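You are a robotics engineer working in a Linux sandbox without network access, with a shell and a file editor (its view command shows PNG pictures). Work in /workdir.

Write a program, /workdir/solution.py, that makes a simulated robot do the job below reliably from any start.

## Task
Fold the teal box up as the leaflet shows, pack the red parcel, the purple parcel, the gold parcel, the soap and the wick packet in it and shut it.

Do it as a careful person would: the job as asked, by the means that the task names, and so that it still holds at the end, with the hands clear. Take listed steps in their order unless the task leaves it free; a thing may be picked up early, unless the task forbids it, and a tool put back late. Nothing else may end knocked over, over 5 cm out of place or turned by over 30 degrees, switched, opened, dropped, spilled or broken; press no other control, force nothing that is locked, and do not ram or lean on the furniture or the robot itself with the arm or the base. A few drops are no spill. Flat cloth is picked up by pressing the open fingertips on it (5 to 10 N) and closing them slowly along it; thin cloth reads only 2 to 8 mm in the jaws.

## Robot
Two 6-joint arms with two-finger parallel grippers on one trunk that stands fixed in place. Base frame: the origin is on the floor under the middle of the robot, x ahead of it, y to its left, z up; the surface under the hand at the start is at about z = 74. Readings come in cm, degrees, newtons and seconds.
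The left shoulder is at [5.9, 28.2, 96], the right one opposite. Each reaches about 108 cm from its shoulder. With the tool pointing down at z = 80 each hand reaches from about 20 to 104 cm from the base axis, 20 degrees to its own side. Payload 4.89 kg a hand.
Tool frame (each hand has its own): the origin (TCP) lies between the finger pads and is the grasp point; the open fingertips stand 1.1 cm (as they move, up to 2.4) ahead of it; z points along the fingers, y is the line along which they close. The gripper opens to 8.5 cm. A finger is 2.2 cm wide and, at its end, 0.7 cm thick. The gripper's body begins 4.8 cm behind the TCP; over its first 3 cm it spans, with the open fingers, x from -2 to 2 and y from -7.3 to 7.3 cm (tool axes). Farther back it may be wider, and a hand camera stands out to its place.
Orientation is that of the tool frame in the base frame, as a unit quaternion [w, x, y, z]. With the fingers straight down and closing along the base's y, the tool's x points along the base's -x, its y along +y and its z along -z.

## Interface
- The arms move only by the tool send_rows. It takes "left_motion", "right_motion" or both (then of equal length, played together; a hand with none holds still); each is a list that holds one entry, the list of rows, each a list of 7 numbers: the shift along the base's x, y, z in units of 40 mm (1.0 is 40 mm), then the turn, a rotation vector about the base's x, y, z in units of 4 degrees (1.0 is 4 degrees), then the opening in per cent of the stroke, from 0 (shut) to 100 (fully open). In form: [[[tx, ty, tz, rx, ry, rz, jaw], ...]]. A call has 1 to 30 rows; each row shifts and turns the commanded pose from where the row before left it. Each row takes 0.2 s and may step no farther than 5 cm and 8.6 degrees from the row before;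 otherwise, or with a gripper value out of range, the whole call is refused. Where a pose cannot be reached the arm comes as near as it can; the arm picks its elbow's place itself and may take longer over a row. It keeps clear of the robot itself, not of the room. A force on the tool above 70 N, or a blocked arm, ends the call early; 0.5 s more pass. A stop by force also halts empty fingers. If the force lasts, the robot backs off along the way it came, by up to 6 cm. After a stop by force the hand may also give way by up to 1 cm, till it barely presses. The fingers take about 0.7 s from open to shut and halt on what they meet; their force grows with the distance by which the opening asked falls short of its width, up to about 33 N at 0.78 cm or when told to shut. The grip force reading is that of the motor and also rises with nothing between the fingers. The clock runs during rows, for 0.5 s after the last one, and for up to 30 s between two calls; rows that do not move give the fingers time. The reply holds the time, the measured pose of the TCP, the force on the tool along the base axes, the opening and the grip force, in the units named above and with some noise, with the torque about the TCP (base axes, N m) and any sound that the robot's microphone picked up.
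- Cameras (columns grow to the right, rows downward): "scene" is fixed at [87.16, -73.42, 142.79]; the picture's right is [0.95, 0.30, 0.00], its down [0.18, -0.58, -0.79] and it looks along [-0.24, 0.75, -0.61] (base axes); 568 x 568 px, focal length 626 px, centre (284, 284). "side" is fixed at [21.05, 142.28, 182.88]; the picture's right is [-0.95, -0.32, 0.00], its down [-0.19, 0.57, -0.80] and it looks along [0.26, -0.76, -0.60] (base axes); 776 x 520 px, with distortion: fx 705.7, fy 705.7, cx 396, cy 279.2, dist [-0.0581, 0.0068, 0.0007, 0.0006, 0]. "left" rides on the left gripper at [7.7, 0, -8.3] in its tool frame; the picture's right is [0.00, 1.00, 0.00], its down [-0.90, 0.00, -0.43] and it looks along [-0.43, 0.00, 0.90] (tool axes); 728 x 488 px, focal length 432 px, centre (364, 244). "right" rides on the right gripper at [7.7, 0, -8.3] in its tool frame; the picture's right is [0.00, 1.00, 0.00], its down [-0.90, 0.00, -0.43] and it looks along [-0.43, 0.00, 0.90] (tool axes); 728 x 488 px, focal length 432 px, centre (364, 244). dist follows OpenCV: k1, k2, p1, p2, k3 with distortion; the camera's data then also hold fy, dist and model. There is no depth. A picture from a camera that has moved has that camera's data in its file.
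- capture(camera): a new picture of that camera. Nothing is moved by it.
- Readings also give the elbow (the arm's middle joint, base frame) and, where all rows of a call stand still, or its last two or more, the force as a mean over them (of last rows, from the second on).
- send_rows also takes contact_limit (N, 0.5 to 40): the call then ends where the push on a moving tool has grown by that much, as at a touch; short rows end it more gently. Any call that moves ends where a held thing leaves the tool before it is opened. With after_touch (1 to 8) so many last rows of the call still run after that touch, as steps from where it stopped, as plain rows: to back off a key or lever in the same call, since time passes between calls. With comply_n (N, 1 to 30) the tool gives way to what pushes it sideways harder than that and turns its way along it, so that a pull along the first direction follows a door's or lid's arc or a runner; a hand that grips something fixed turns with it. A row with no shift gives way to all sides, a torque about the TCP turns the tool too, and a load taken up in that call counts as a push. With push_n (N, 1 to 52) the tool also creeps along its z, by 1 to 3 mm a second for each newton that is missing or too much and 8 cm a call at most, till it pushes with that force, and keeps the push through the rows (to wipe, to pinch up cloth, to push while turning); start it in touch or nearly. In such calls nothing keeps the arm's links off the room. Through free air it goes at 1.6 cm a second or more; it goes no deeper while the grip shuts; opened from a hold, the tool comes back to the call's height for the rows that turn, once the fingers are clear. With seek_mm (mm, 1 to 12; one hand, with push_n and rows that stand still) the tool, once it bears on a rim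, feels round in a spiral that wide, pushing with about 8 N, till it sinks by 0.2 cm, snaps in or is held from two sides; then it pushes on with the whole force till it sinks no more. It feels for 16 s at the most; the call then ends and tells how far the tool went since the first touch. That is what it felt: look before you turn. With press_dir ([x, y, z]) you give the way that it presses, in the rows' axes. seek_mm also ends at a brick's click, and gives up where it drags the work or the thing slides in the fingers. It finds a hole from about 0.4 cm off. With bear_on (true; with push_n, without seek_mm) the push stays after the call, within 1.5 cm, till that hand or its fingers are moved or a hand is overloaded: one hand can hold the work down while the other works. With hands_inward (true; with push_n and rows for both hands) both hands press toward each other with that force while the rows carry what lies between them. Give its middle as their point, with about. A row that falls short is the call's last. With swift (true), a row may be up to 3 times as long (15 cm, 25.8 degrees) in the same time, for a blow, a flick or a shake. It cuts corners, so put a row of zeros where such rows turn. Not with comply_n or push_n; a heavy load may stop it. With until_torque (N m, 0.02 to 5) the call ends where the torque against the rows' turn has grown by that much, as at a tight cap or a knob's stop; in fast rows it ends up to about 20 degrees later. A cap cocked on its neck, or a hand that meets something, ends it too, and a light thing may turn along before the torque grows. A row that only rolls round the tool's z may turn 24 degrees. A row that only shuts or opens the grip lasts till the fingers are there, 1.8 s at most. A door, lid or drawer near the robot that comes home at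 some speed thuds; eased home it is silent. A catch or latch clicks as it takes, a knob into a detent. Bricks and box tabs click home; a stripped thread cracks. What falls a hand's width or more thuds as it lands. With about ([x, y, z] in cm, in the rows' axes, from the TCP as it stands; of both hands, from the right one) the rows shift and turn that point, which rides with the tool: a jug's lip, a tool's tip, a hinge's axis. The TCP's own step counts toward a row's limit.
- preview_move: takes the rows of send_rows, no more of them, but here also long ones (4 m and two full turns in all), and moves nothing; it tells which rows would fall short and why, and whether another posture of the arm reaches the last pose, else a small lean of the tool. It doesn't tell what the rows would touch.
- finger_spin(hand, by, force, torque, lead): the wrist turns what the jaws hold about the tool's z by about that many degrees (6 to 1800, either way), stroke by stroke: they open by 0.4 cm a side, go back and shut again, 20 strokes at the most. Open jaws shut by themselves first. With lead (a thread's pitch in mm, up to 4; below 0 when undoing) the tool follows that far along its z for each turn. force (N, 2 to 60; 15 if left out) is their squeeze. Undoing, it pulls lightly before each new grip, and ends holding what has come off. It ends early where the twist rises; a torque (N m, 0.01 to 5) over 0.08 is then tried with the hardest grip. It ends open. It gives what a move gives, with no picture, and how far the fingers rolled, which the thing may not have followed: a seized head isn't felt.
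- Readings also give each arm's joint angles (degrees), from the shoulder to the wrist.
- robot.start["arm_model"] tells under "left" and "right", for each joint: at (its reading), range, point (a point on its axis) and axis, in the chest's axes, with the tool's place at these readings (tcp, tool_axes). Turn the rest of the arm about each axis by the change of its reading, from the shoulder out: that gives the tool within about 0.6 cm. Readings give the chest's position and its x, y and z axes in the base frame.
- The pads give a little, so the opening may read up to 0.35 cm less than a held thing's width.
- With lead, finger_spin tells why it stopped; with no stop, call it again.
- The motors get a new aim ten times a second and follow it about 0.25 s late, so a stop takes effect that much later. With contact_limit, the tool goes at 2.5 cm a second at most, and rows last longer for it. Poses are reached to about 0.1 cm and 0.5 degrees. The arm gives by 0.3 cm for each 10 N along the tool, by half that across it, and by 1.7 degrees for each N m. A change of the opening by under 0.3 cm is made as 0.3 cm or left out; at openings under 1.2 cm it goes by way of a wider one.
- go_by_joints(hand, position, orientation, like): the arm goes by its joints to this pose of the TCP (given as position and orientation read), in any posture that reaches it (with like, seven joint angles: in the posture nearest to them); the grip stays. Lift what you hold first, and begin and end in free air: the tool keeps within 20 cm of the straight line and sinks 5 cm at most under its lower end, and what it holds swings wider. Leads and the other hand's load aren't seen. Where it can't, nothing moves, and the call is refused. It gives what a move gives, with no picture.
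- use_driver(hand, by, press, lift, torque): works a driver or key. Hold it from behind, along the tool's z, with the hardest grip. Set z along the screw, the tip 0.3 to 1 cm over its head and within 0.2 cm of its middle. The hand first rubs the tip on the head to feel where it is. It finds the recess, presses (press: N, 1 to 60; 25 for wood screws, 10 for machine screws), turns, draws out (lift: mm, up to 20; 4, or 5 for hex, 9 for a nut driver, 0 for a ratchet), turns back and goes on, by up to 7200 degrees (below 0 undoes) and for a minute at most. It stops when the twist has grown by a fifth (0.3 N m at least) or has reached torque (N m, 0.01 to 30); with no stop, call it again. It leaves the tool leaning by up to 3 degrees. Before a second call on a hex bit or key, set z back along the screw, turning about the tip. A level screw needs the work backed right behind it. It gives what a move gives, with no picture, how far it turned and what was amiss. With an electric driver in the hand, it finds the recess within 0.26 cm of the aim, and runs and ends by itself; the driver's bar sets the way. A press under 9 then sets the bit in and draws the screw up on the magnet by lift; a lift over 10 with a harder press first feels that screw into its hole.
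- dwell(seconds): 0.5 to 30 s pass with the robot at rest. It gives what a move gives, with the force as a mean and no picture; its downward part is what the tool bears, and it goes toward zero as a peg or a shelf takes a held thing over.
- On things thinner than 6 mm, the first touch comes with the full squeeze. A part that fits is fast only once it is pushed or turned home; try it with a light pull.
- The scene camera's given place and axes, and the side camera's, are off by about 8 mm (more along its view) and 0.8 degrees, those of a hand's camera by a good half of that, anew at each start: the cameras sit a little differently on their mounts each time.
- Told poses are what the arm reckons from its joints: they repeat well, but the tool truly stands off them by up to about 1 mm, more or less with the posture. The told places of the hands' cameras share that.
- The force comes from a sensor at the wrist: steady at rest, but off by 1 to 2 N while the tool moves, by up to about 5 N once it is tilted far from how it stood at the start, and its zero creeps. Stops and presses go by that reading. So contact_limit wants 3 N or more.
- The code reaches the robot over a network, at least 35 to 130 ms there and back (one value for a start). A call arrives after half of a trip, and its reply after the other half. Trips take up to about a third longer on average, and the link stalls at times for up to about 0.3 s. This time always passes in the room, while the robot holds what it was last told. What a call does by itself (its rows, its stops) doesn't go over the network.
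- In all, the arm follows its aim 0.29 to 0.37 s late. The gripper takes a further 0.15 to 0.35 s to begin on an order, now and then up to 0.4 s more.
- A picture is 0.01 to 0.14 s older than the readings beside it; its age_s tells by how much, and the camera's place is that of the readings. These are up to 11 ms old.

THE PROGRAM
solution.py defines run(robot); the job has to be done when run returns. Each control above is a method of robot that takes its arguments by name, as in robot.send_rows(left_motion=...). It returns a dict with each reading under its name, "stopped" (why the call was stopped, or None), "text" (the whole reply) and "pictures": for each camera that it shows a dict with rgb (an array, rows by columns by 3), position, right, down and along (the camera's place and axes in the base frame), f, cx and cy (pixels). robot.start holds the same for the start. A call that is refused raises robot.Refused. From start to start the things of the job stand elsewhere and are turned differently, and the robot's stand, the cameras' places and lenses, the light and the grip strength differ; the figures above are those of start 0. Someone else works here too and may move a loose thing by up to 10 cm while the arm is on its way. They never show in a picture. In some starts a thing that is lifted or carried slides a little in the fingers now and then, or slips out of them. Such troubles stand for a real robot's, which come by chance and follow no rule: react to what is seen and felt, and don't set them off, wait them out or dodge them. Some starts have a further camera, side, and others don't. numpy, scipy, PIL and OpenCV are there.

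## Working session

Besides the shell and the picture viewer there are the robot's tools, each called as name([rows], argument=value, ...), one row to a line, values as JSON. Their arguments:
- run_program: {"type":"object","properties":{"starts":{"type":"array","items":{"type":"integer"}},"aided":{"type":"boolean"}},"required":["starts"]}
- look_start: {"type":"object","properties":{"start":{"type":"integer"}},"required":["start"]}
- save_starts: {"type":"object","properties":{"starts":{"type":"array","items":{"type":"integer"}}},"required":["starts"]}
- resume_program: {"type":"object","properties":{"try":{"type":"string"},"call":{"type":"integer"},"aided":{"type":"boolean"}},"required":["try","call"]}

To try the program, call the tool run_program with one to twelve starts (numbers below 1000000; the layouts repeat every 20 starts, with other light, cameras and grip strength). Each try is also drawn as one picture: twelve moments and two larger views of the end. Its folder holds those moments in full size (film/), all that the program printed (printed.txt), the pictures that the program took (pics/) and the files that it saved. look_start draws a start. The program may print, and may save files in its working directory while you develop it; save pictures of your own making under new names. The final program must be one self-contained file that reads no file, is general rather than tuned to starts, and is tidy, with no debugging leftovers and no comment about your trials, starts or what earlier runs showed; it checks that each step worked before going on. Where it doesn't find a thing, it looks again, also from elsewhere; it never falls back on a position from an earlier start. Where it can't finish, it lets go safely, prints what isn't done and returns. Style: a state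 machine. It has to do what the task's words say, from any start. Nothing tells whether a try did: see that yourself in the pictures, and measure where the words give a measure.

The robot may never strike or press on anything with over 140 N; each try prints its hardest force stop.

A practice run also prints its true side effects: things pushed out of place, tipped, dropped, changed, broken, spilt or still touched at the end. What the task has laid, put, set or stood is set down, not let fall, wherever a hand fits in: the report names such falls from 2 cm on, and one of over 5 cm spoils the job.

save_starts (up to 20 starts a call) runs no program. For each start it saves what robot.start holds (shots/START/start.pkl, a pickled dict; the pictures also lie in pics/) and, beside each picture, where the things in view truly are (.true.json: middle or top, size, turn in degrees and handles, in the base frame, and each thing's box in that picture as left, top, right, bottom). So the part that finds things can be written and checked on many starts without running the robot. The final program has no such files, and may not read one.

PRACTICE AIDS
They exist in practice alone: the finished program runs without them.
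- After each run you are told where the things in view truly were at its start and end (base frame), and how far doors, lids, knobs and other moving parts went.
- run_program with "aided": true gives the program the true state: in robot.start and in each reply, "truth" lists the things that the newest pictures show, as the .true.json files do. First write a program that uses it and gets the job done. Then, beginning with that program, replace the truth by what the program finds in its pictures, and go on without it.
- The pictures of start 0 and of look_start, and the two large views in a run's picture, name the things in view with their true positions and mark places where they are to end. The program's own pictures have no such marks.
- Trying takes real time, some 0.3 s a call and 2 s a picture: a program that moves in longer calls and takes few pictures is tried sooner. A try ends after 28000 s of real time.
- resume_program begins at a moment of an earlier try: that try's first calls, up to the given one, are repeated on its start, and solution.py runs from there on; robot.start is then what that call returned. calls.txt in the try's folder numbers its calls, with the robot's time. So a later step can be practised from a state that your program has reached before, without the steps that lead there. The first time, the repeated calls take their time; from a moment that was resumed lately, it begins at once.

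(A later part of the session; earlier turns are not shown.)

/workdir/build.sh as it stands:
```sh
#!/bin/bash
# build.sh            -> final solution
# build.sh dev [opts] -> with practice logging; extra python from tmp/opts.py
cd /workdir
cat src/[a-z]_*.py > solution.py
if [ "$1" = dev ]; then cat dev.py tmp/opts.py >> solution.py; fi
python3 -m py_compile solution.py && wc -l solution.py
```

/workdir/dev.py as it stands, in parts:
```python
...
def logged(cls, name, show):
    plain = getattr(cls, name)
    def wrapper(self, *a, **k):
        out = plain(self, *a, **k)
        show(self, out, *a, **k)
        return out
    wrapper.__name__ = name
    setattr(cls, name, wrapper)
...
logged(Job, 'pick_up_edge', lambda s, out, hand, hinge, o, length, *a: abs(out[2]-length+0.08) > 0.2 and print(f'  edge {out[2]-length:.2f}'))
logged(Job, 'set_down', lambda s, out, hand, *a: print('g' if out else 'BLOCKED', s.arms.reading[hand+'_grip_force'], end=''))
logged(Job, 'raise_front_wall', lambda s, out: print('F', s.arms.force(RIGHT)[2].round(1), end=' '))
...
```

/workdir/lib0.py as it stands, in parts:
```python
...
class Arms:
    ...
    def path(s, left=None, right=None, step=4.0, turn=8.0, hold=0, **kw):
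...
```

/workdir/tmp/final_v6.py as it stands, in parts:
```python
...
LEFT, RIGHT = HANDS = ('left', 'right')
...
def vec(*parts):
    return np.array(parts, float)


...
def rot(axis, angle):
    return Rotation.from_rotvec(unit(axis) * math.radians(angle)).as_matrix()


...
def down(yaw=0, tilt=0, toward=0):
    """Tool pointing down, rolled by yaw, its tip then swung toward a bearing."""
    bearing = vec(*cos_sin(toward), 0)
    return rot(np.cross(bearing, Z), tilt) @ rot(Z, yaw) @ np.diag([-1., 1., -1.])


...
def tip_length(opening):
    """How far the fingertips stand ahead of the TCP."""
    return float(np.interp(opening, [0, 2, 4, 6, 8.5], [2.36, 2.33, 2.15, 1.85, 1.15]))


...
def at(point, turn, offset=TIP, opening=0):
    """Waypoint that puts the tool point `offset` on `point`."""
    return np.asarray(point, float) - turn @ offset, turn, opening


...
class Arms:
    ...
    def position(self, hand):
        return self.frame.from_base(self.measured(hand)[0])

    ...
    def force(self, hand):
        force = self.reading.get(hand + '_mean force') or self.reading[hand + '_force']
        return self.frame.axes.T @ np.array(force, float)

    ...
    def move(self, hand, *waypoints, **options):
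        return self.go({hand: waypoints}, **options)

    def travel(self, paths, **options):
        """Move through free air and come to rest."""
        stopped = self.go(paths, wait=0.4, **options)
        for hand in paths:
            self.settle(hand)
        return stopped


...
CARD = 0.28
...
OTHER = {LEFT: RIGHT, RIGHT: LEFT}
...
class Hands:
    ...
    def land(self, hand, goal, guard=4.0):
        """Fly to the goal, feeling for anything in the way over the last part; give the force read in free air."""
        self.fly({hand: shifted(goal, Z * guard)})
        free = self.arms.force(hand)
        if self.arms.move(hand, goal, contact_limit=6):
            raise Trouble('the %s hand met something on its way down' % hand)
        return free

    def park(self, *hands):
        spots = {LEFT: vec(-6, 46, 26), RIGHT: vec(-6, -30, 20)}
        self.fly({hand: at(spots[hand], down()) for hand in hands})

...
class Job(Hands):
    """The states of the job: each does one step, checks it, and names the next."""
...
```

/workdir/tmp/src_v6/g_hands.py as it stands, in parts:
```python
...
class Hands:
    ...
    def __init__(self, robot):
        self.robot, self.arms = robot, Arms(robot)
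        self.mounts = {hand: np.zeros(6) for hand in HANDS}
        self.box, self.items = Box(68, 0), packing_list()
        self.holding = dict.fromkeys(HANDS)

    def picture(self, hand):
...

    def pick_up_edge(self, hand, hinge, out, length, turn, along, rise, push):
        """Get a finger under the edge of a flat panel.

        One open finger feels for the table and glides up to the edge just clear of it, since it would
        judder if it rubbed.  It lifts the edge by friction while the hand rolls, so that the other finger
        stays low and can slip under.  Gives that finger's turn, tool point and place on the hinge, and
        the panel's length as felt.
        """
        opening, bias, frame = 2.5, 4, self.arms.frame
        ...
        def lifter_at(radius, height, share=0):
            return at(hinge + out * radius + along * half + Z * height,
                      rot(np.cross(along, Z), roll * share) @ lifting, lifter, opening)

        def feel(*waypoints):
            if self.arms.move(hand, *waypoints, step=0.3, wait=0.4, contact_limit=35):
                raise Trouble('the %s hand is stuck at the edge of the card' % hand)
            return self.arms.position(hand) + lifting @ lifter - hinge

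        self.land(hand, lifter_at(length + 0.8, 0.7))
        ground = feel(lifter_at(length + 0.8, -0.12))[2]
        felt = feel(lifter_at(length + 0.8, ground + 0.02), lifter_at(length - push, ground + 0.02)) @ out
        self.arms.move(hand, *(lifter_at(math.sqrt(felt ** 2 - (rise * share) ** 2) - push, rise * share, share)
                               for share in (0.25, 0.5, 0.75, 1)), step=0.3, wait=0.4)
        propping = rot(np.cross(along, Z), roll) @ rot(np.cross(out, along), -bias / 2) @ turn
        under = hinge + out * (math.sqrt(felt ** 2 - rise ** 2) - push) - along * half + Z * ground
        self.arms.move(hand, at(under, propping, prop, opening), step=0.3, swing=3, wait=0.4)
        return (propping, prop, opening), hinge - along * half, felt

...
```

View /workdir/tmp/s.png

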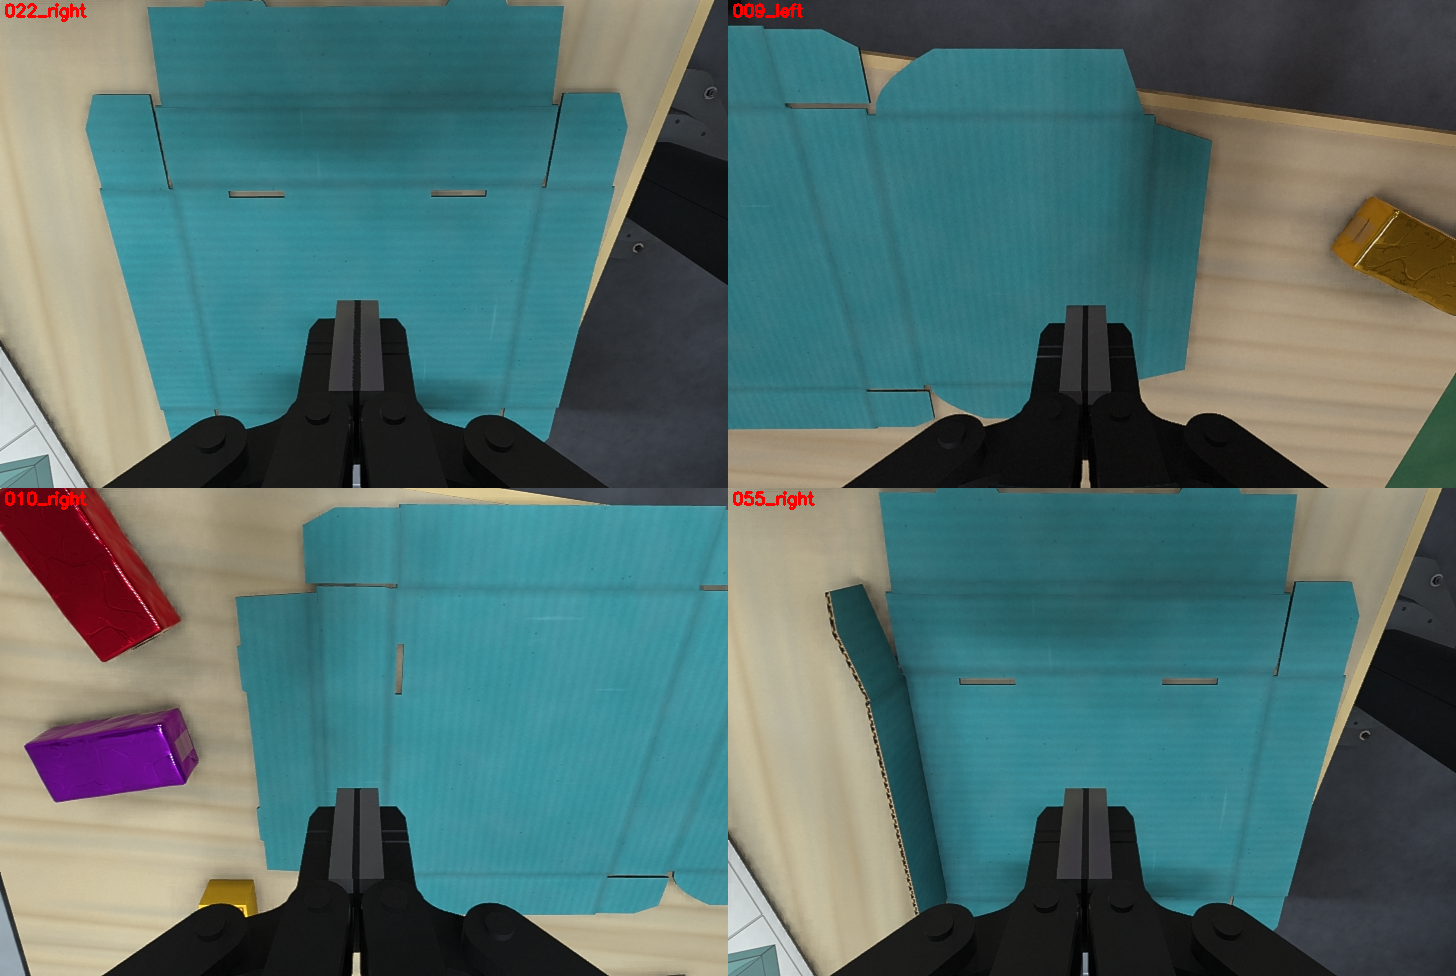

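run_program(starts=[197], aided=true)

```text
start 197: the program ran to its end; ended at 112 s after 44 calls; force stops 0; side effects: gift pack is still touched; picture: runs/082_start197/film.png
truly, at the start (base frame, cm): teal box middle [62.0, -1.0, 74.1], turned 7.0 degrees; red parcel middle [52.3, -31.0, 75.7], turned -146.0 degrees; teal box inside top [62.0, -0.9, 74.3], turned 7.0 degrees; purple parcel middle [65.2, -30.9, 75.7], turned -73.0 degrees; gold parcel middle [53.4, 52.4, 75.7], turned 72.0 degrees; soap middle [81.1, -22.6, 75.5], turned 7.0 degrees; wick packet middle [86.4, 35.3, 75.5], turned 79.0 degrees; teal box lid middle [58.9, 23.5, 74.1], turned to 0.0 degrees (shut 90.0, open 0.0); teal box lid flap middle [57.5, 35.1, 74.1], turned to 0.0 degrees (shut 90.0, open 0.0); teal box left front ear middle [49.1, -15.5, 74.1], turned to 0.0 degrees (shut 90.0, open 0.0); teal box left lid wing middle [45.4, 22.1, 74.1], turned to 0.0 degrees (shut 90.0, open 0.0); teal box inner wall middle [64.3, -19.0, 74.1], turned to 0.0 degrees (shut 90.0, open 0.0); teal box wall top middle [63.9, -16.3, 74.1], turned to -0.0 degrees (shut 90.0, open 0.0); teal box front wall middle [63.6, -13.6, 74.1], turned to -0.0 degrees (shut 90.0, open 0.0); teal box back wall middle [60.4, 11.5, 74.1], turned to -0.0 degrees (shut 90.0, open 0.0); teal box right lid wing middle [72.4, 25.5, 74.1], turned to 0.0 degrees (shut 90.0, open 0.0)
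truly, at the end (base frame, cm): teal box middle [61.9, -1.1, 74.1], turned 7.0 degrees; red parcel middle [52.3, -31.0, 75.7], turned -146.0 degrees; teal box inside top [61.8, -0.9, 74.3], turned 7.0 degrees; purple parcel middle [65.2, -30.9, 75.7], turned -73.0 degrees; gold parcel middle [53.4, 52.4, 75.7], turned 72.0 degrees; soap middle [81.1, -22.6, 75.5], turned 7.0 degrees; wick packet middle [86.4, 35.3, 75.5], turned 79.0 degrees; teal box back wall middle [60.4, 11.5, 74.1], turned to 0.1 degrees (shut 90.0, open 0.0); teal box right side middle [74.0, 0.4, 76.6], turned to 87.4 degrees (shut 90.0, open 0.0); teal box left side middle [47.4, -2.8, 74.2], turned to 0.1 degrees (shut 90.0, open 0.0); teal box front wall middle [63.4, -13.6, 74.1], turned to -0.0 degrees (shut 90.0, open 0.0); teal box right back ear middle [73.2, 12.8, 76.6], turned to -13.3 degrees (shut 90.0, open 0.0); teal box wall top middle [63.7, -16.4, 74.2], turned to -0.0 degrees (shut 90.0, open 0.0); teal box left back ear middle [45.9, 9.7, 74.2], turned to 0.1 degrees (shut 90.0, open 0.0); teal box right front ear middle [76.2, -12.1, 76.6], turned to -13.3 degrees (shut 90.0, open 0.0); teal box inner wall middle [64.0, -19.1, 74.2], turned to -0.0 degrees (shut 90.0, open 0.0)
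truly, parts that move: teal box lid turns from 90 (shut) to 0 (open) degrees: 0 at the start, 0 to 0 on the way, 0 at the end; teal box lid flap turns from 90 (shut) to 0 (open) degrees: 0 at the start, 0 to 0 on the way, 0 at the end; teal box left front ear turns from 90 (shut) to 0 (open) degrees: 0 at the start, 0 to 0 on the way, -0 at the end; teal box left lid wing turns from 90 (shut) to 0 (open) degrees: 0 at the start, 0 to 0 on the way, 0 at the end; teal box inner wall turns from 90 (shut) to 0 (open) degrees: 0 at the start, 0 to 0 on the way, -0 at the end; teal box wall top turns from 90 (shut) to 0 (open) degrees: -0 at the start, -0 to -0 on the way, -0 at the end; teal box front wall turns from 90 (shut) to 0 (open) degrees: -0 at the start, -0 to -0 on the way, -0 at the end; teal box back wall turns from 90 (shut) to 0 (open) degrees: -0 at the start, -0 to 0.1 on the way, 0.1 at the end
<su0><fosi9>      #10 l [-6.12 46.04 28.38] F[-0.11  0.55  0.17] w0.0
      #11 r [ -0.04 -11.3   19.74] F[-0.32  0.75  0.3 ] w0.0
      #13 l [0.07 2.27 7.1 ] F[0.17 0.69 0.65] w0.0
      #14 l [0.04 2.35 3.09] F[-0.32  0.65  0.9 ] w0.0
      #15 l [0.04 2.38 2.34] F[-4.84  2.88 20.44] w0.0
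      #16 l [0.04 2.38 2.34] F[-2.17 -0.99 29.39] w0.0
      #17 r [ -0.03 -11.26  19.71] F[-0.19  0.94  0.37] w0.0
[4 0]FOLD far side
      #19 r [19.08 -3.43  7.01] F[ 0.32  0.67 -0.14] w2.48
      #20 r [19.03 -3.43  2.97] F[0.  0.  0.4] w2.48
      #21 r [19.05 -3.42  2.44] F[-1.13 -0.13  5.14] w2.52
      #22 r [18.24 -3.47  2.55] F[13.27  1.58 -0.48] w2.48
      #23 r [18.11 -3.97  2.84] F[13.56  1.26 -1.66] w2.48
      #24 r [18.04 -4.14  2.84] F[13.29  1.36 -1.62] w2.48
      #25 r [10.2  -3.54  4.72] F[16.38  1.05  7.45] w0.0
      #26 r [10.13 -3.54  4.7 ] F[13.04  0.54  6.6 ] w0.0
      #27 r [10.12 -3.55  4.69] F[12.48  0.41  6.69] w0.0
      #28 r [12.63 -3.56  6.04] F[0.22 0.98 0.  ] w0.0
      #29 r [15.16 -3.49  9.6 ] F[ 0.2   0.51 -0.24] w0.0
FOLD near side
      #30 r [-19.02  -3.48   6.96] F[ 0.22  0.48 -0.15] w2.48
      #31 r [-19.11  -3.34   2.94] F[-0.5   0.06  0.1 ] w2.48
      #32 r [-19.1   -3.34   2.11] F[ 0.27  0.62 -0.13] w2.48
      #33 r [-18.85  -3.31   2.09] F[-26.17   1.66   5.6 ] w2.52
      #34 r [-18.89  -3.84   2.51] F[-13.05   0.34  -0.13] w2.52
      #35 r [-19.01  -4.06   2.53] F[-21.54   2.51   6.95] w2.48
  edge 0.57
      #36 r [-9.68 -3.5   4.13] F[-0.38  0.86  0.07] w0.0
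      #37 r [-9.68 -3.5   4.13] F[-0.42  0.9   0.09] w0.0
      #38 r [-9.68 -3.5   4.13] F[-0.41  0.94  0.11] w0.0
      #39 r [-15.07  -3.42   9.53] F[-0.3   0.49  0.03] w0.0
      #40 r [  0.04 -11.4   19.69] F[ 0.06  0.99 -0.24] w0.0
[89  5]FOLD near side
!! #41 enough
    fside=87 ffear=-13 fbear=-13
Not done, from "fold_sides" on: enough
      #43
END t112 fside=87 ffear=-13 fbear=-13
```

```bash
cd /workdir && cat > tmp/opts.py <<'EOF'
MAX_FAIL=1
DWELL=0.5
def fold_sides(job):
    arms = job.arms
    for hand, spots in ((RIGHT, [(9, -3.5), (0, -3.5), (-9, -3.5), (-9, 5)]), (LEFT, [(9, 26), (0, 26), (-8, 26), (0, 36)])):
        job.park(OTHER[hand])
        out = []
        for u, v in spots:
            for bias, side in ((4, 1), (-4, -1)):
                turn = rot(Z, bias) @ down()
                lifter = vec(-1.1 * side, side * 1.95, tip_length(2.5))
                w = lambda h: at((u, v, h), turn, lifter, 2.5)
                job.land(hand, w(1.0))
                arms.move(hand, w(0.16), step=0.3, wait=0.4, contact_limit=35)
                out.append(f"{(arms.position(hand) + turn @ lifter)[2] - CARD:.2f}/{arms.force(hand)[2]:.0f}")
                arms.travel({hand: [w(2)]})
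        print(hand, *out)
    return None
Job.fold_sides = fold_sides
EOF
./build.sh dev
```

```text
1652 solution.py
```

run_program(starts=[197,188,190,191], aided=true)

```text
start 197: the program ran to its end; ended at 144 s after 77 calls; force stops 0; side effects: none; picture: runs/083_start197/film.png
truly, at the start (base frame, cm): teal box middle [62.0, -1.0, 74.1], turned 7.0 degrees; red parcel middle [52.3, -31.0, 75.7], turned -146.0 degrees; teal box inside top [62.0, -0.9, 74.3], turned 7.0 degrees; purple parcel middle [65.2, -30.9, 75.7], turned -73.0 degrees; gold parcel middle [53.4, 52.4, 75.7], turned 72.0 degrees; soap middle [81.1, -22.6, 75.5], turned 7.0 degrees; wick packet middle [86.4, 35.3, 75.5], turned 79.0 degrees; teal box lid middle [58.9, 23.5, 74.1], turned to 0.0 degrees (shut 90.0, open 0.0); teal box lid flap middle [57.5, 35.1, 74.1], turned to 0.0 degrees (shut 90.0, open 0.0); teal box left front ear middle [49.1, -15.5, 74.1], turned to 0.0 degrees (shut 90.0, open 0.0); teal box left lid wing middle [45.4, 22.1, 74.1], turned to 0.0 degrees (shut 90.0, open 0.0); teal box inner wall middle [64.3, -19.0, 74.1], turned to 0.0 degrees (shut 90.0, open 0.0); teal box wall top middle [63.9, -16.3, 74.1], turned to -0.0 degrees (shut 90.0, open 0.0); teal box front wall middle [63.6, -13.6, 74.1], turned to -0.0 degrees (shut 90.0, open 0.0); teal box back wall middle [60.4, 11.5, 74.1], turned to -0.0 degrees (shut 90.0, open 0.0); teal box right lid wing middle [72.4, 25.5, 74.1], turned to 0.0 degrees (shut 90.0, open 0.0)
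truly, at the end (base frame, cm): teal box middle [62.0, -1.0, 74.1], turned 7.0 degrees; red parcel middle [52.3, -31.0, 75.7], turned -146.0 degrees; teal box inside top [62.0, -0.9, 74.3], turned 7.0 degrees; purple parcel middle [65.2, -30.9, 75.7], turned -73.0 degrees; gold parcel middle [53.4, 52.4, 75.7], turned 72.0 degrees; soap middle [81.1, -22.6, 75.5], turned 7.0 degrees; wick packet middle [86.4, 35.3, 75.5], turned 79.0 degrees; teal box lid flap middle [57.5, 35.1, 74.2], turned to -0.0 degrees (shut 90.0, open 0.0); teal box lid middle [58.9, 23.5, 74.2], turned to 0.0 degrees (shut 90.0, open 0.0); teal box right lid wing middle [72.4, 25.6, 74.2], turned to 0.0 degrees (shut 90.0, open 0.0); teal box left lid wing middle [45.4, 22.1, 74.2], turned to 0.0 degrees (shut 90.0, open 0.0); teal box back wall middle [60.5, 11.5, 74.1], turned to -0.0 degrees (shut 90.0, open 0.0); teal box inner wall middle [64.3, -19.0, 74.2], turned to -0.0 degrees (shut 90.0, open 0.0); teal box wall top middle [64.0, -16.3, 74.2], turned to -0.0 degrees (shut 90.0, open 0.0); teal box front wall middle [63.6, -13.6, 74.2], turned to 0.0 degrees (shut 90.0, open 0.0); teal box right back ear middle [74.9, 13.3, 74.2], turned to 0.0 degrees (shut 90.0, open 0.0)
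truly, parts that move: teal box lid turns from 90 (shut) to 0 (open) degrees: 0 at the start, 0 to 0 on the way, 0 at the end; teal box lid flap turns from 90 (shut) to 0 (open) degrees: 0 at the start, 0 to 0 on the way, -0 at the end; teal box left front ear turns from 90 (shut) to 0 (open) degrees: 0 at the start, 0 to 0 on the way, 0 at the end; teal box left lid wing turns from 90 (shut) to 0 (open) degrees: 0 at the start, 0 to 0 on the way, 0 at the end; teal box inner wall turns from 90 (shut) to 0 (open) degrees: 0 at the start, 0 to 0 on the way, -0 at the end; teal box wall top turns from 90 (shut) to 0 (open) degrees: -0 at the start, -0 to -0 on the way, -0 at the end; teal box front wall turns from 90 (shut) to 0 (open) degrees: -0 at the start, -0 to -0 on the way, 0 at the end; teal box back wall turns from 90 (shut) to 0 (open) degrees: -0 at the start, -0 to -0 on the way, -0 at the end
<su0><fosi9>right 0.14/7 0.15/6 0.17/5 0.14/6 0.14/8 0.14/6 0.14/6 0.14/7
left 0.09/5 0.11/6 0.11/5 0.09/6 0.12/6 0.09/6 0.09/5 0.09/5
END t144

start 188: the program ran to its end; ended at 141 s after 77 calls; force stops 0; side effects: none; picture: runs/083_start188/film.png
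truly, at the start (base frame, cm): teal box middle [68.1, -6.7, 74.1], turned 9.0 degrees; red parcel middle [58.9, -43.1, 75.7], turned 25.0 degrees; teal box inside top [68.1, -6.6, 74.3], turned 9.0 degrees; purple parcel middle [77.7, -46.6, 75.7], turned 28.0 degrees; gold parcel middle [62.3, 40.9, 75.7], turned -58.0 degrees; soap middle [88.9, -39.7, 75.5], turned 145.0 degrees; wick packet middle [88.4, 46.4, 75.5], turned 68.0 degrees; teal box left lid wing middle [50.8, 15.9, 74.1], turned to 0.0 degrees (shut 90.0, open 0.0); teal box lid middle [64.3, 17.7, 74.1], turned to 0.0 degrees (shut 90.0, open 0.0); teal box left back ear middle [51.8, 3.4, 74.1], turned to 0.0 degrees (shut 90.0, open 0.0); teal box lid flap middle [62.6, 29.2, 74.1], turned to 0.0 degrees (shut 90.0, open 0.0); teal box back wall middle [66.2, 5.7, 74.1], turned to -0.0 degrees (shut 90.0, open 0.0); teal box inner wall middle [70.9, -24.7, 74.1], turned to 0.0 degrees (shut 90.0, open 0.0); teal box wall top middle [70.5, -22.0, 74.1], turned to -0.0 degrees (shut 90.0, open 0.0); teal box front wall middle [70.1, -19.2, 74.1], turned to -0.0 degrees (shut 90.0, open 0.0); teal box left front ear middle [55.7, -21.6, 74.1], turned to 0.0 degrees (shut 90.0, open 0.0)
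truly, at the end (base frame, cm): teal box middle [68.1, -6.7, 74.1], turned 9.0 degrees; red parcel middle [58.9, -43.1, 75.7], turned 25.0 degrees; teal box inside top [68.1, -6.6, 74.3], turned 9.0 degrees; purple parcel middle [77.7, -46.6, 75.7], turned 28.0 degrees; gold parcel middle [62.3, 40.9, 75.7], turned -58.0 degrees; soap middle [88.9, -39.7, 75.5], turned 145.0 degrees; wick packet middle [88.4, 46.4, 75.5], turned 68.0 degrees; teal box lid flap middle [62.6, 29.2, 74.2], turned to -0.0 degrees (shut 90.0, open 0.0); teal box lid middle [64.3, 17.7, 74.2], turned to 0.0 degrees (shut 90.0, open 0.0); teal box right lid wing middle [77.8, 20.1, 74.2], turned to 0.0 degrees (shut 90.0, open 0.0); teal box left lid wing middle [50.8, 15.9, 74.2], turned to 0.0 degrees (shut 90.0, open 0.0); teal box back wall middle [66.2, 5.7, 74.1], turned to -0.0 degrees (shut 90.0, open 0.0); teal box inner wall middle [70.9, -24.7, 74.2], turned to -0.0 degrees (shut 90.0, open 0.0); teal box wall top middle [70.5, -22.0, 74.2], turned to -0.0 degrees (shut 90.0, open 0.0); teal box front wall middle [70.1, -19.2, 74.2], turned to 0.0 degrees (shut 90.0, open 0.0); teal box right back ear middle [80.6, 7.9, 74.2], turned to 0.0 degrees (shut 90.0, open 0.0)
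truly, parts that move: teal box left lid wing turns from 90 (shut) to 0 (open) degrees: 0 at the start, 0 to 0 on the way, 0 at the end; teal box lid turns from 90 (shut) to 0 (open) degrees: 0 at the start, 0 to 0 on the way, 0 at the end; teal box left back ear turns from 90 (shut) to 0 (open) degrees: 0 at the start, 0 to 0 on the way, 0 at the end; teal box lid flap turns from 90 (shut) to 0 (open) degrees: 0 at the start, 0 to 0 on the way, -0 at the end; teal box back wall turns from 90 (shut) to 0 (open) degrees: -0 at the start, -0 to -0 on the way, -0 at the end; teal box inner wall turns from 90 (shut) to 0 (open) degrees: 0 at the start, 0 to 0 on the way, -0 at the end; teal box wall top turns from 90 (shut) to 0 (open) degrees: -0 at the start, -0 to -0 on the way, -0 at the end; teal box front wall turns from 90 (shut) to 0 (open) degrees: -0 at the start, -0 to -0 on the way, 0 at the end
<su0><fosi9>right 0.17/6 0.14/4 0.14/7 0.14/6 0.12/6 0.14/7 0.14/7 0.12/7
left 0.09/5 0.09/4 0.09/7 0.11/6 0.11/7 0.09/7 0.12/7 0.09/6
END t141

start 190: the program ran to its end; ended at 144 s after 77 calls; force stops 0; side effects: none; picture: runs/083_start190/film.png
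truly, at the start (base frame, cm): teal box middle [73.7, -3.0, 74.1], turned 16.0 degrees; red parcel middle [57.7, -40.6, 75.7], turned -128.0 degrees; teal box inside top [73.7, -2.9, 74.3], turned 16.0 degrees; purple parcel middle [82.1, -36.2, 75.7], turned 82.0 degrees; gold parcel middle [59.3, 46.1, 75.7], turned -11.0 degrees; soap middle [97.5, -24.4, 75.5], turned -169.0 degrees; wick packet middle [82.8, 48.3, 75.5], turned 136.0 degrees; teal box left lid wing middle [53.6, 17.2, 74.1], turned to 0.0 degrees (shut 90.0, open 0.0); teal box left front ear middle [63.3, -19.4, 74.1], turned to 0.0 degrees (shut 90.0, open 0.0); teal box inner wall middle [78.8, -20.5, 74.1], turned to 0.0 degrees (shut 90.0, open 0.0); teal box left back ear middle [56.2, 4.9, 74.1], turned to 0.0 degrees (shut 90.0, open 0.0); teal box wall top middle [78.0, -17.8, 74.1], turned to -0.0 degrees (shut 90.0, open 0.0); teal box lid middle [66.8, 20.7, 74.1], turned to 0.0 degrees (shut 90.0, open 0.0); teal box front wall middle [77.3, -15.2, 74.1], turned to -0.0 degrees (shut 90.0, open 0.0); teal box lid flap middle [63.6, 31.9, 74.1], turned to 0.0 degrees (shut 90.0, open 0.0); teal box back wall middle [70.2, 9.1, 74.1], turned to -0.0 degrees (shut 90.0, open 0.0)
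truly, at the end (base frame, cm): teal box middle [73.7, -3.0, 74.2], turned 16.0 degrees; red parcel middle [57.7, -40.6, 75.7], turned -128.0 degrees; teal box inside top [73.7, -2.9, 74.3], turned 16.0 degrees; purple parcel middle [82.1, -36.2, 75.7], turned 82.0 degrees; gold parcel middle [59.3, 46.1, 75.7], turned -11.0 degrees; soap middle [97.5, -24.4, 75.5], turned -169.0 degrees; wick packet middle [82.8, 48.3, 75.5], turned 136.0 degrees; teal box lid flap middle [63.6, 31.9, 74.2], turned to -0.0 degrees (shut 90.0, open 0.0); teal box lid middle [66.8, 20.7, 74.2], turned to 0.0 degrees (shut 90.0, open 0.0); teal box right lid wing middle [79.8, 24.8, 74.2], turned to 0.0 degrees (shut 90.0, open 0.0); teal box left lid wing middle [53.6, 17.2, 74.2], turned to 0.0 degrees (shut 90.0, open 0.0); teal box back wall middle [70.2, 9.1, 74.2], turned to -0.0 degrees (shut 90.0, open 0.0); teal box inner wall middle [78.8, -20.5, 74.2], turned to -0.0 degrees (shut 90.0, open 0.0); teal box wall top middle [78.0, -17.8, 74.2], turned to -0.0 degrees (shut 90.0, open 0.0); teal box front wall middle [77.3, -15.2, 74.2], turned to 0.0 degrees (shut 90.0, open 0.0); teal box right back ear middle [84.2, 13.1, 74.2], turned to 0.0 degrees (shut 90.0, open 0.0)
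truly, parts that move: teal box left lid wing turns from 90 (shut) to 0 (open) degrees: 0 at the start, 0 to 0 on the way, 0 at the end; teal box left front ear turns from 90 (shut) to 0 (open) degrees: 0 at the start, 0 to 0 on the way, 0 at the end; teal box inner wall turns from 90 (shut) to 0 (open) degrees: 0 at the start, 0 to 0 on the way, -0 at the end; teal box left back ear turns from 90 (shut) to 0 (open) degrees: 0 at the start, 0 to 0 on the way, 0 at the end; teal box wall top turns from 90 (shut) to 0 (open) degrees: -0 at the start, -0 to -0 on the way, -0 at the end; teal box lid turns from 90 (shut) to 0 (open) degrees: 0 at the start, 0 to 0 on the way, 0 at the end; teal box front wall turns from 90 (shut) to 0 (open) degrees: -0 at the start, -0 to -0 on the way, 0 at the end; teal box lid flap turns from 90 (shut) to 0 (open) degrees: 0 at the start, 0 to 0 on the way, -0 at the end
<su0><fosi9>right 0.06/3 0.04/4 0.06/3 0.09/4 0.04/6 0.07/4 0.07/4 0.07/4
left 0.09/5 0.04/4 0.06/5 0.09/5 0.07/6 0.09/4 0.06/5 0.07/5
END t144

start 191: the program ran to its end; ended at 144 s after 77 calls; force stops 0; side effects: none; picture: runs/083_start191/film.png
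truly, at the start (base frame, cm): teal box middle [73.5, 5.8, 74.1], turned -15.0 degrees; red parcel middle [57.8, -21.2, 75.7], turned 82.0 degrees; teal box inside top [73.5, 6.0, 74.3], turned -15.0 degrees; purple parcel middle [71.1, -31.4, 75.7], turned 120.0 degrees; gold parcel middle [57.7, 45.6, 75.7], turned -87.0 degrees; soap middle [85.6, -20.1, 75.5], turned -134.0 degrees; wick packet middle [76.6, 54.4, 75.5], turned -119.0 degrees; teal box left lid wing middle [66.7, 33.5, 74.1], turned to 0.0 degrees (shut 90.0, open 0.0); teal box inner wall middle [68.8, -11.7, 74.1], turned to 0.0 degrees (shut 90.0, open 0.0); teal box lid flap middle [82.7, 41.0, 74.1], turned to 0.0 degrees (shut 90.0, open 0.0); teal box lid middle [79.8, 29.7, 74.1], turned to 0.0 degrees (shut 90.0, open 0.0); teal box wall top middle [69.5, -9.1, 74.1], turned to -0.0 degrees (shut 90.0, open 0.0); teal box left front ear middle [56.1, -2.8, 74.1], turned to 0.0 degrees (shut 90.0, open 0.0); teal box front wall middle [70.2, -6.4, 74.1], turned to -0.0 degrees (shut 90.0, open 0.0); teal box left back ear middle [62.5, 21.7, 74.1], turned to 0.0 degrees (shut 90.0, open 0.0); teal box back wall middle [76.7, 18.0, 74.1], turned to -0.0 degrees (shut 90.0, open 0.0)
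truly, at the end (base frame, cm): teal box middle [73.5, 5.8, 74.2], turned -15.0 degrees; red parcel middle [57.8, -21.2, 75.7], turned 82.0 degrees; teal box inside top [73.5, 6.0, 74.3], turned -15.0 degrees; purple parcel middle [71.1, -31.4, 75.7], turned 120.0 degrees; gold parcel middle [57.7, 45.6, 75.7], turned -87.0 degrees; soap middle [85.6, -20.1, 75.5], turned -134.0 degrees; wick packet middle [76.6, 54.4, 75.5], turned -119.0 degrees; teal box lid flap middle [82.7, 41.0, 74.2], turned to -0.0 degrees (shut 90.0, open 0.0); teal box lid middle [79.8, 29.8, 74.2], turned to 0.0 degrees (shut 90.0, open 0.0); teal box right lid wing middle [93.0, 26.6, 74.2], turned to 0.0 degrees (shut 90.0, open 0.0); teal box left lid wing middle [66.7, 33.5, 74.2], turned to 0.0 degrees (shut 90.0, open 0.0); teal box back wall middle [76.7, 18.0, 74.1], turned to -0.0 degrees (shut 90.0, open 0.0); teal box inner wall middle [68.8, -11.7, 74.2], turned to -0.0 degrees (shut 90.0, open 0.0); teal box wall top middle [69.5, -9.1, 74.2], turned to -0.0 degrees (shut 90.0, open 0.0); teal box front wall middle [70.2, -6.4, 74.2], turned to 0.0 degrees (shut 90.0, open 0.0); teal box right back ear middle [90.8, 14.3, 74.2], turned to 0.0 degrees (shut 90.0, open 0.0)
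truly, parts that move: teal box left lid wing turns from 90 (shut) to 0 (open) degrees: 0 at the start, 0 to 0 on the way, 0 at the end; teal box inner wall turns from 90 (shut) to 0 (open) degrees: 0 at the start, 0 to 0 on the way, -0 at the end; teal box lid flap turns from 90 (shut) to 0 (open) degrees: 0 at the start, 0 to 0 on the way, -0 at the end; teal box lid turns from 90 (shut) to 0 (open) degrees: 0 at the start, 0 to 0 on the way, 0 at the end; teal box wall top turns from 90 (shut) to 0 (open) degrees: -0 at the start, -0 to -0 on the way, -0 at the end; teal box left front ear turns from 90 (shut) to 0 (open) degrees: 0 at the start, 0 to 0 on the way, 0 at the end; teal box front wall turns from 90 (shut) to 0 (open) degrees: -0 at the start, -0 to -0 on the way, 0 at the end; teal box left back ear turns from 90 (shut) to 0 (open) degrees: 0 at the start, 0 to 0 on the way, 0 at the end
<su0><fosi9>right 0.04/4 0.04/2 0.04/4 0.09/3 0.09/3 0.06/4 0.06/4 0.06/6
left 0.08/4 0.06/4 0.09/4 0.06/5 0.08/5 0.06/4 0.09/4 0.06/3
END t144
```

```bash
cd /workdir && python3 - <<'EOF'
p='src/g_hands.py'
s=open(p).read()
s=s.replace("""        self.holding = dict.fromkeys(HANDS)
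""","""        self.holding, self.table_levels = dict.fromkeys(HANDS), dict.fromkeys(HANDS, 0.1)
""")
s=s.replace("""    def pick_up_edge(self, hand, hinge""","""    def ground_level(self, hand, felt):
        \"\"\"The table's level as felt; where the finger sank past the table's edge, as this hand felt it before.\"\"\"
        known = self.table_levels[hand]
        if abs(felt - known) < 0.12:
            self.table_levels[hand] = felt
        return felt if felt > known - 0.12 else known + 0.04

    def pick_up_edge(self, hand, hinge""")
s=s.replace("""        ground = feel(lifter_at(length + 0.8, -0.12))[2]
""","""        ground = self.ground_level(hand, feel(lifter_at(length + 0.8, -0.2))[2])
""")
open(p,'w').write(s)
p='dev.py'
s=open(p).read()
s=s.replace("logged(Job, 'set_down'","logged(Job, 'ground_level', lambda s, out, hand, felt: print(f'_{felt*100:.0f}' + ('' if out == felt else f'>{out*100:.0f}'), end=''))\nlogged(Job, 'set_down'")
open(p,'w').write(s)
EOF
echo "MAX_FAIL=4" > tmp/opts.py; ./build.sh dev
python3 - <<'EOF'
import json,glob,pickle,numpy as np,sys
sys.path.insert(0,'/workdir')
print(open('/workdir/vlib.py').read()[:1500])
EOF
ls shots | head -50; ls runs | tail -30
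```

```text
1642 solution.py
import glob, json, cv2, numpy as np, sys
np.set_printoptions(precision=2, suppress=True, linewidth=200)
for f in sorted(glob.glob('/workdir/src/[a-y]_*.py')):
    exec(compile(open(f).read(), f, 'exec'))
from tools import load
from kin import layouts
def pic(f, mounts):
    cam=f[:-4].split('_')[-1]
    return Picture(load(f), mounts.setdefault(cam, np.zeros(6)))

0
1
10
11
12
13
14
15
16
17
18
19
2
3
4
5
6
7
8
9
073_start167
074_start167
075_start167
076_start167
077_start163
077_start165
077_start168
077_start170
077_start171
077_start172
077_start174
077_start187
078_start187
079_start187
080_start187
081_start188
081_start189
081_start190
081_start191
081_start192
081_start193
081_start194
081_start195
081_start196
081_start197
082_start197
083_start188
083_start190
083_start191
083_start197
```

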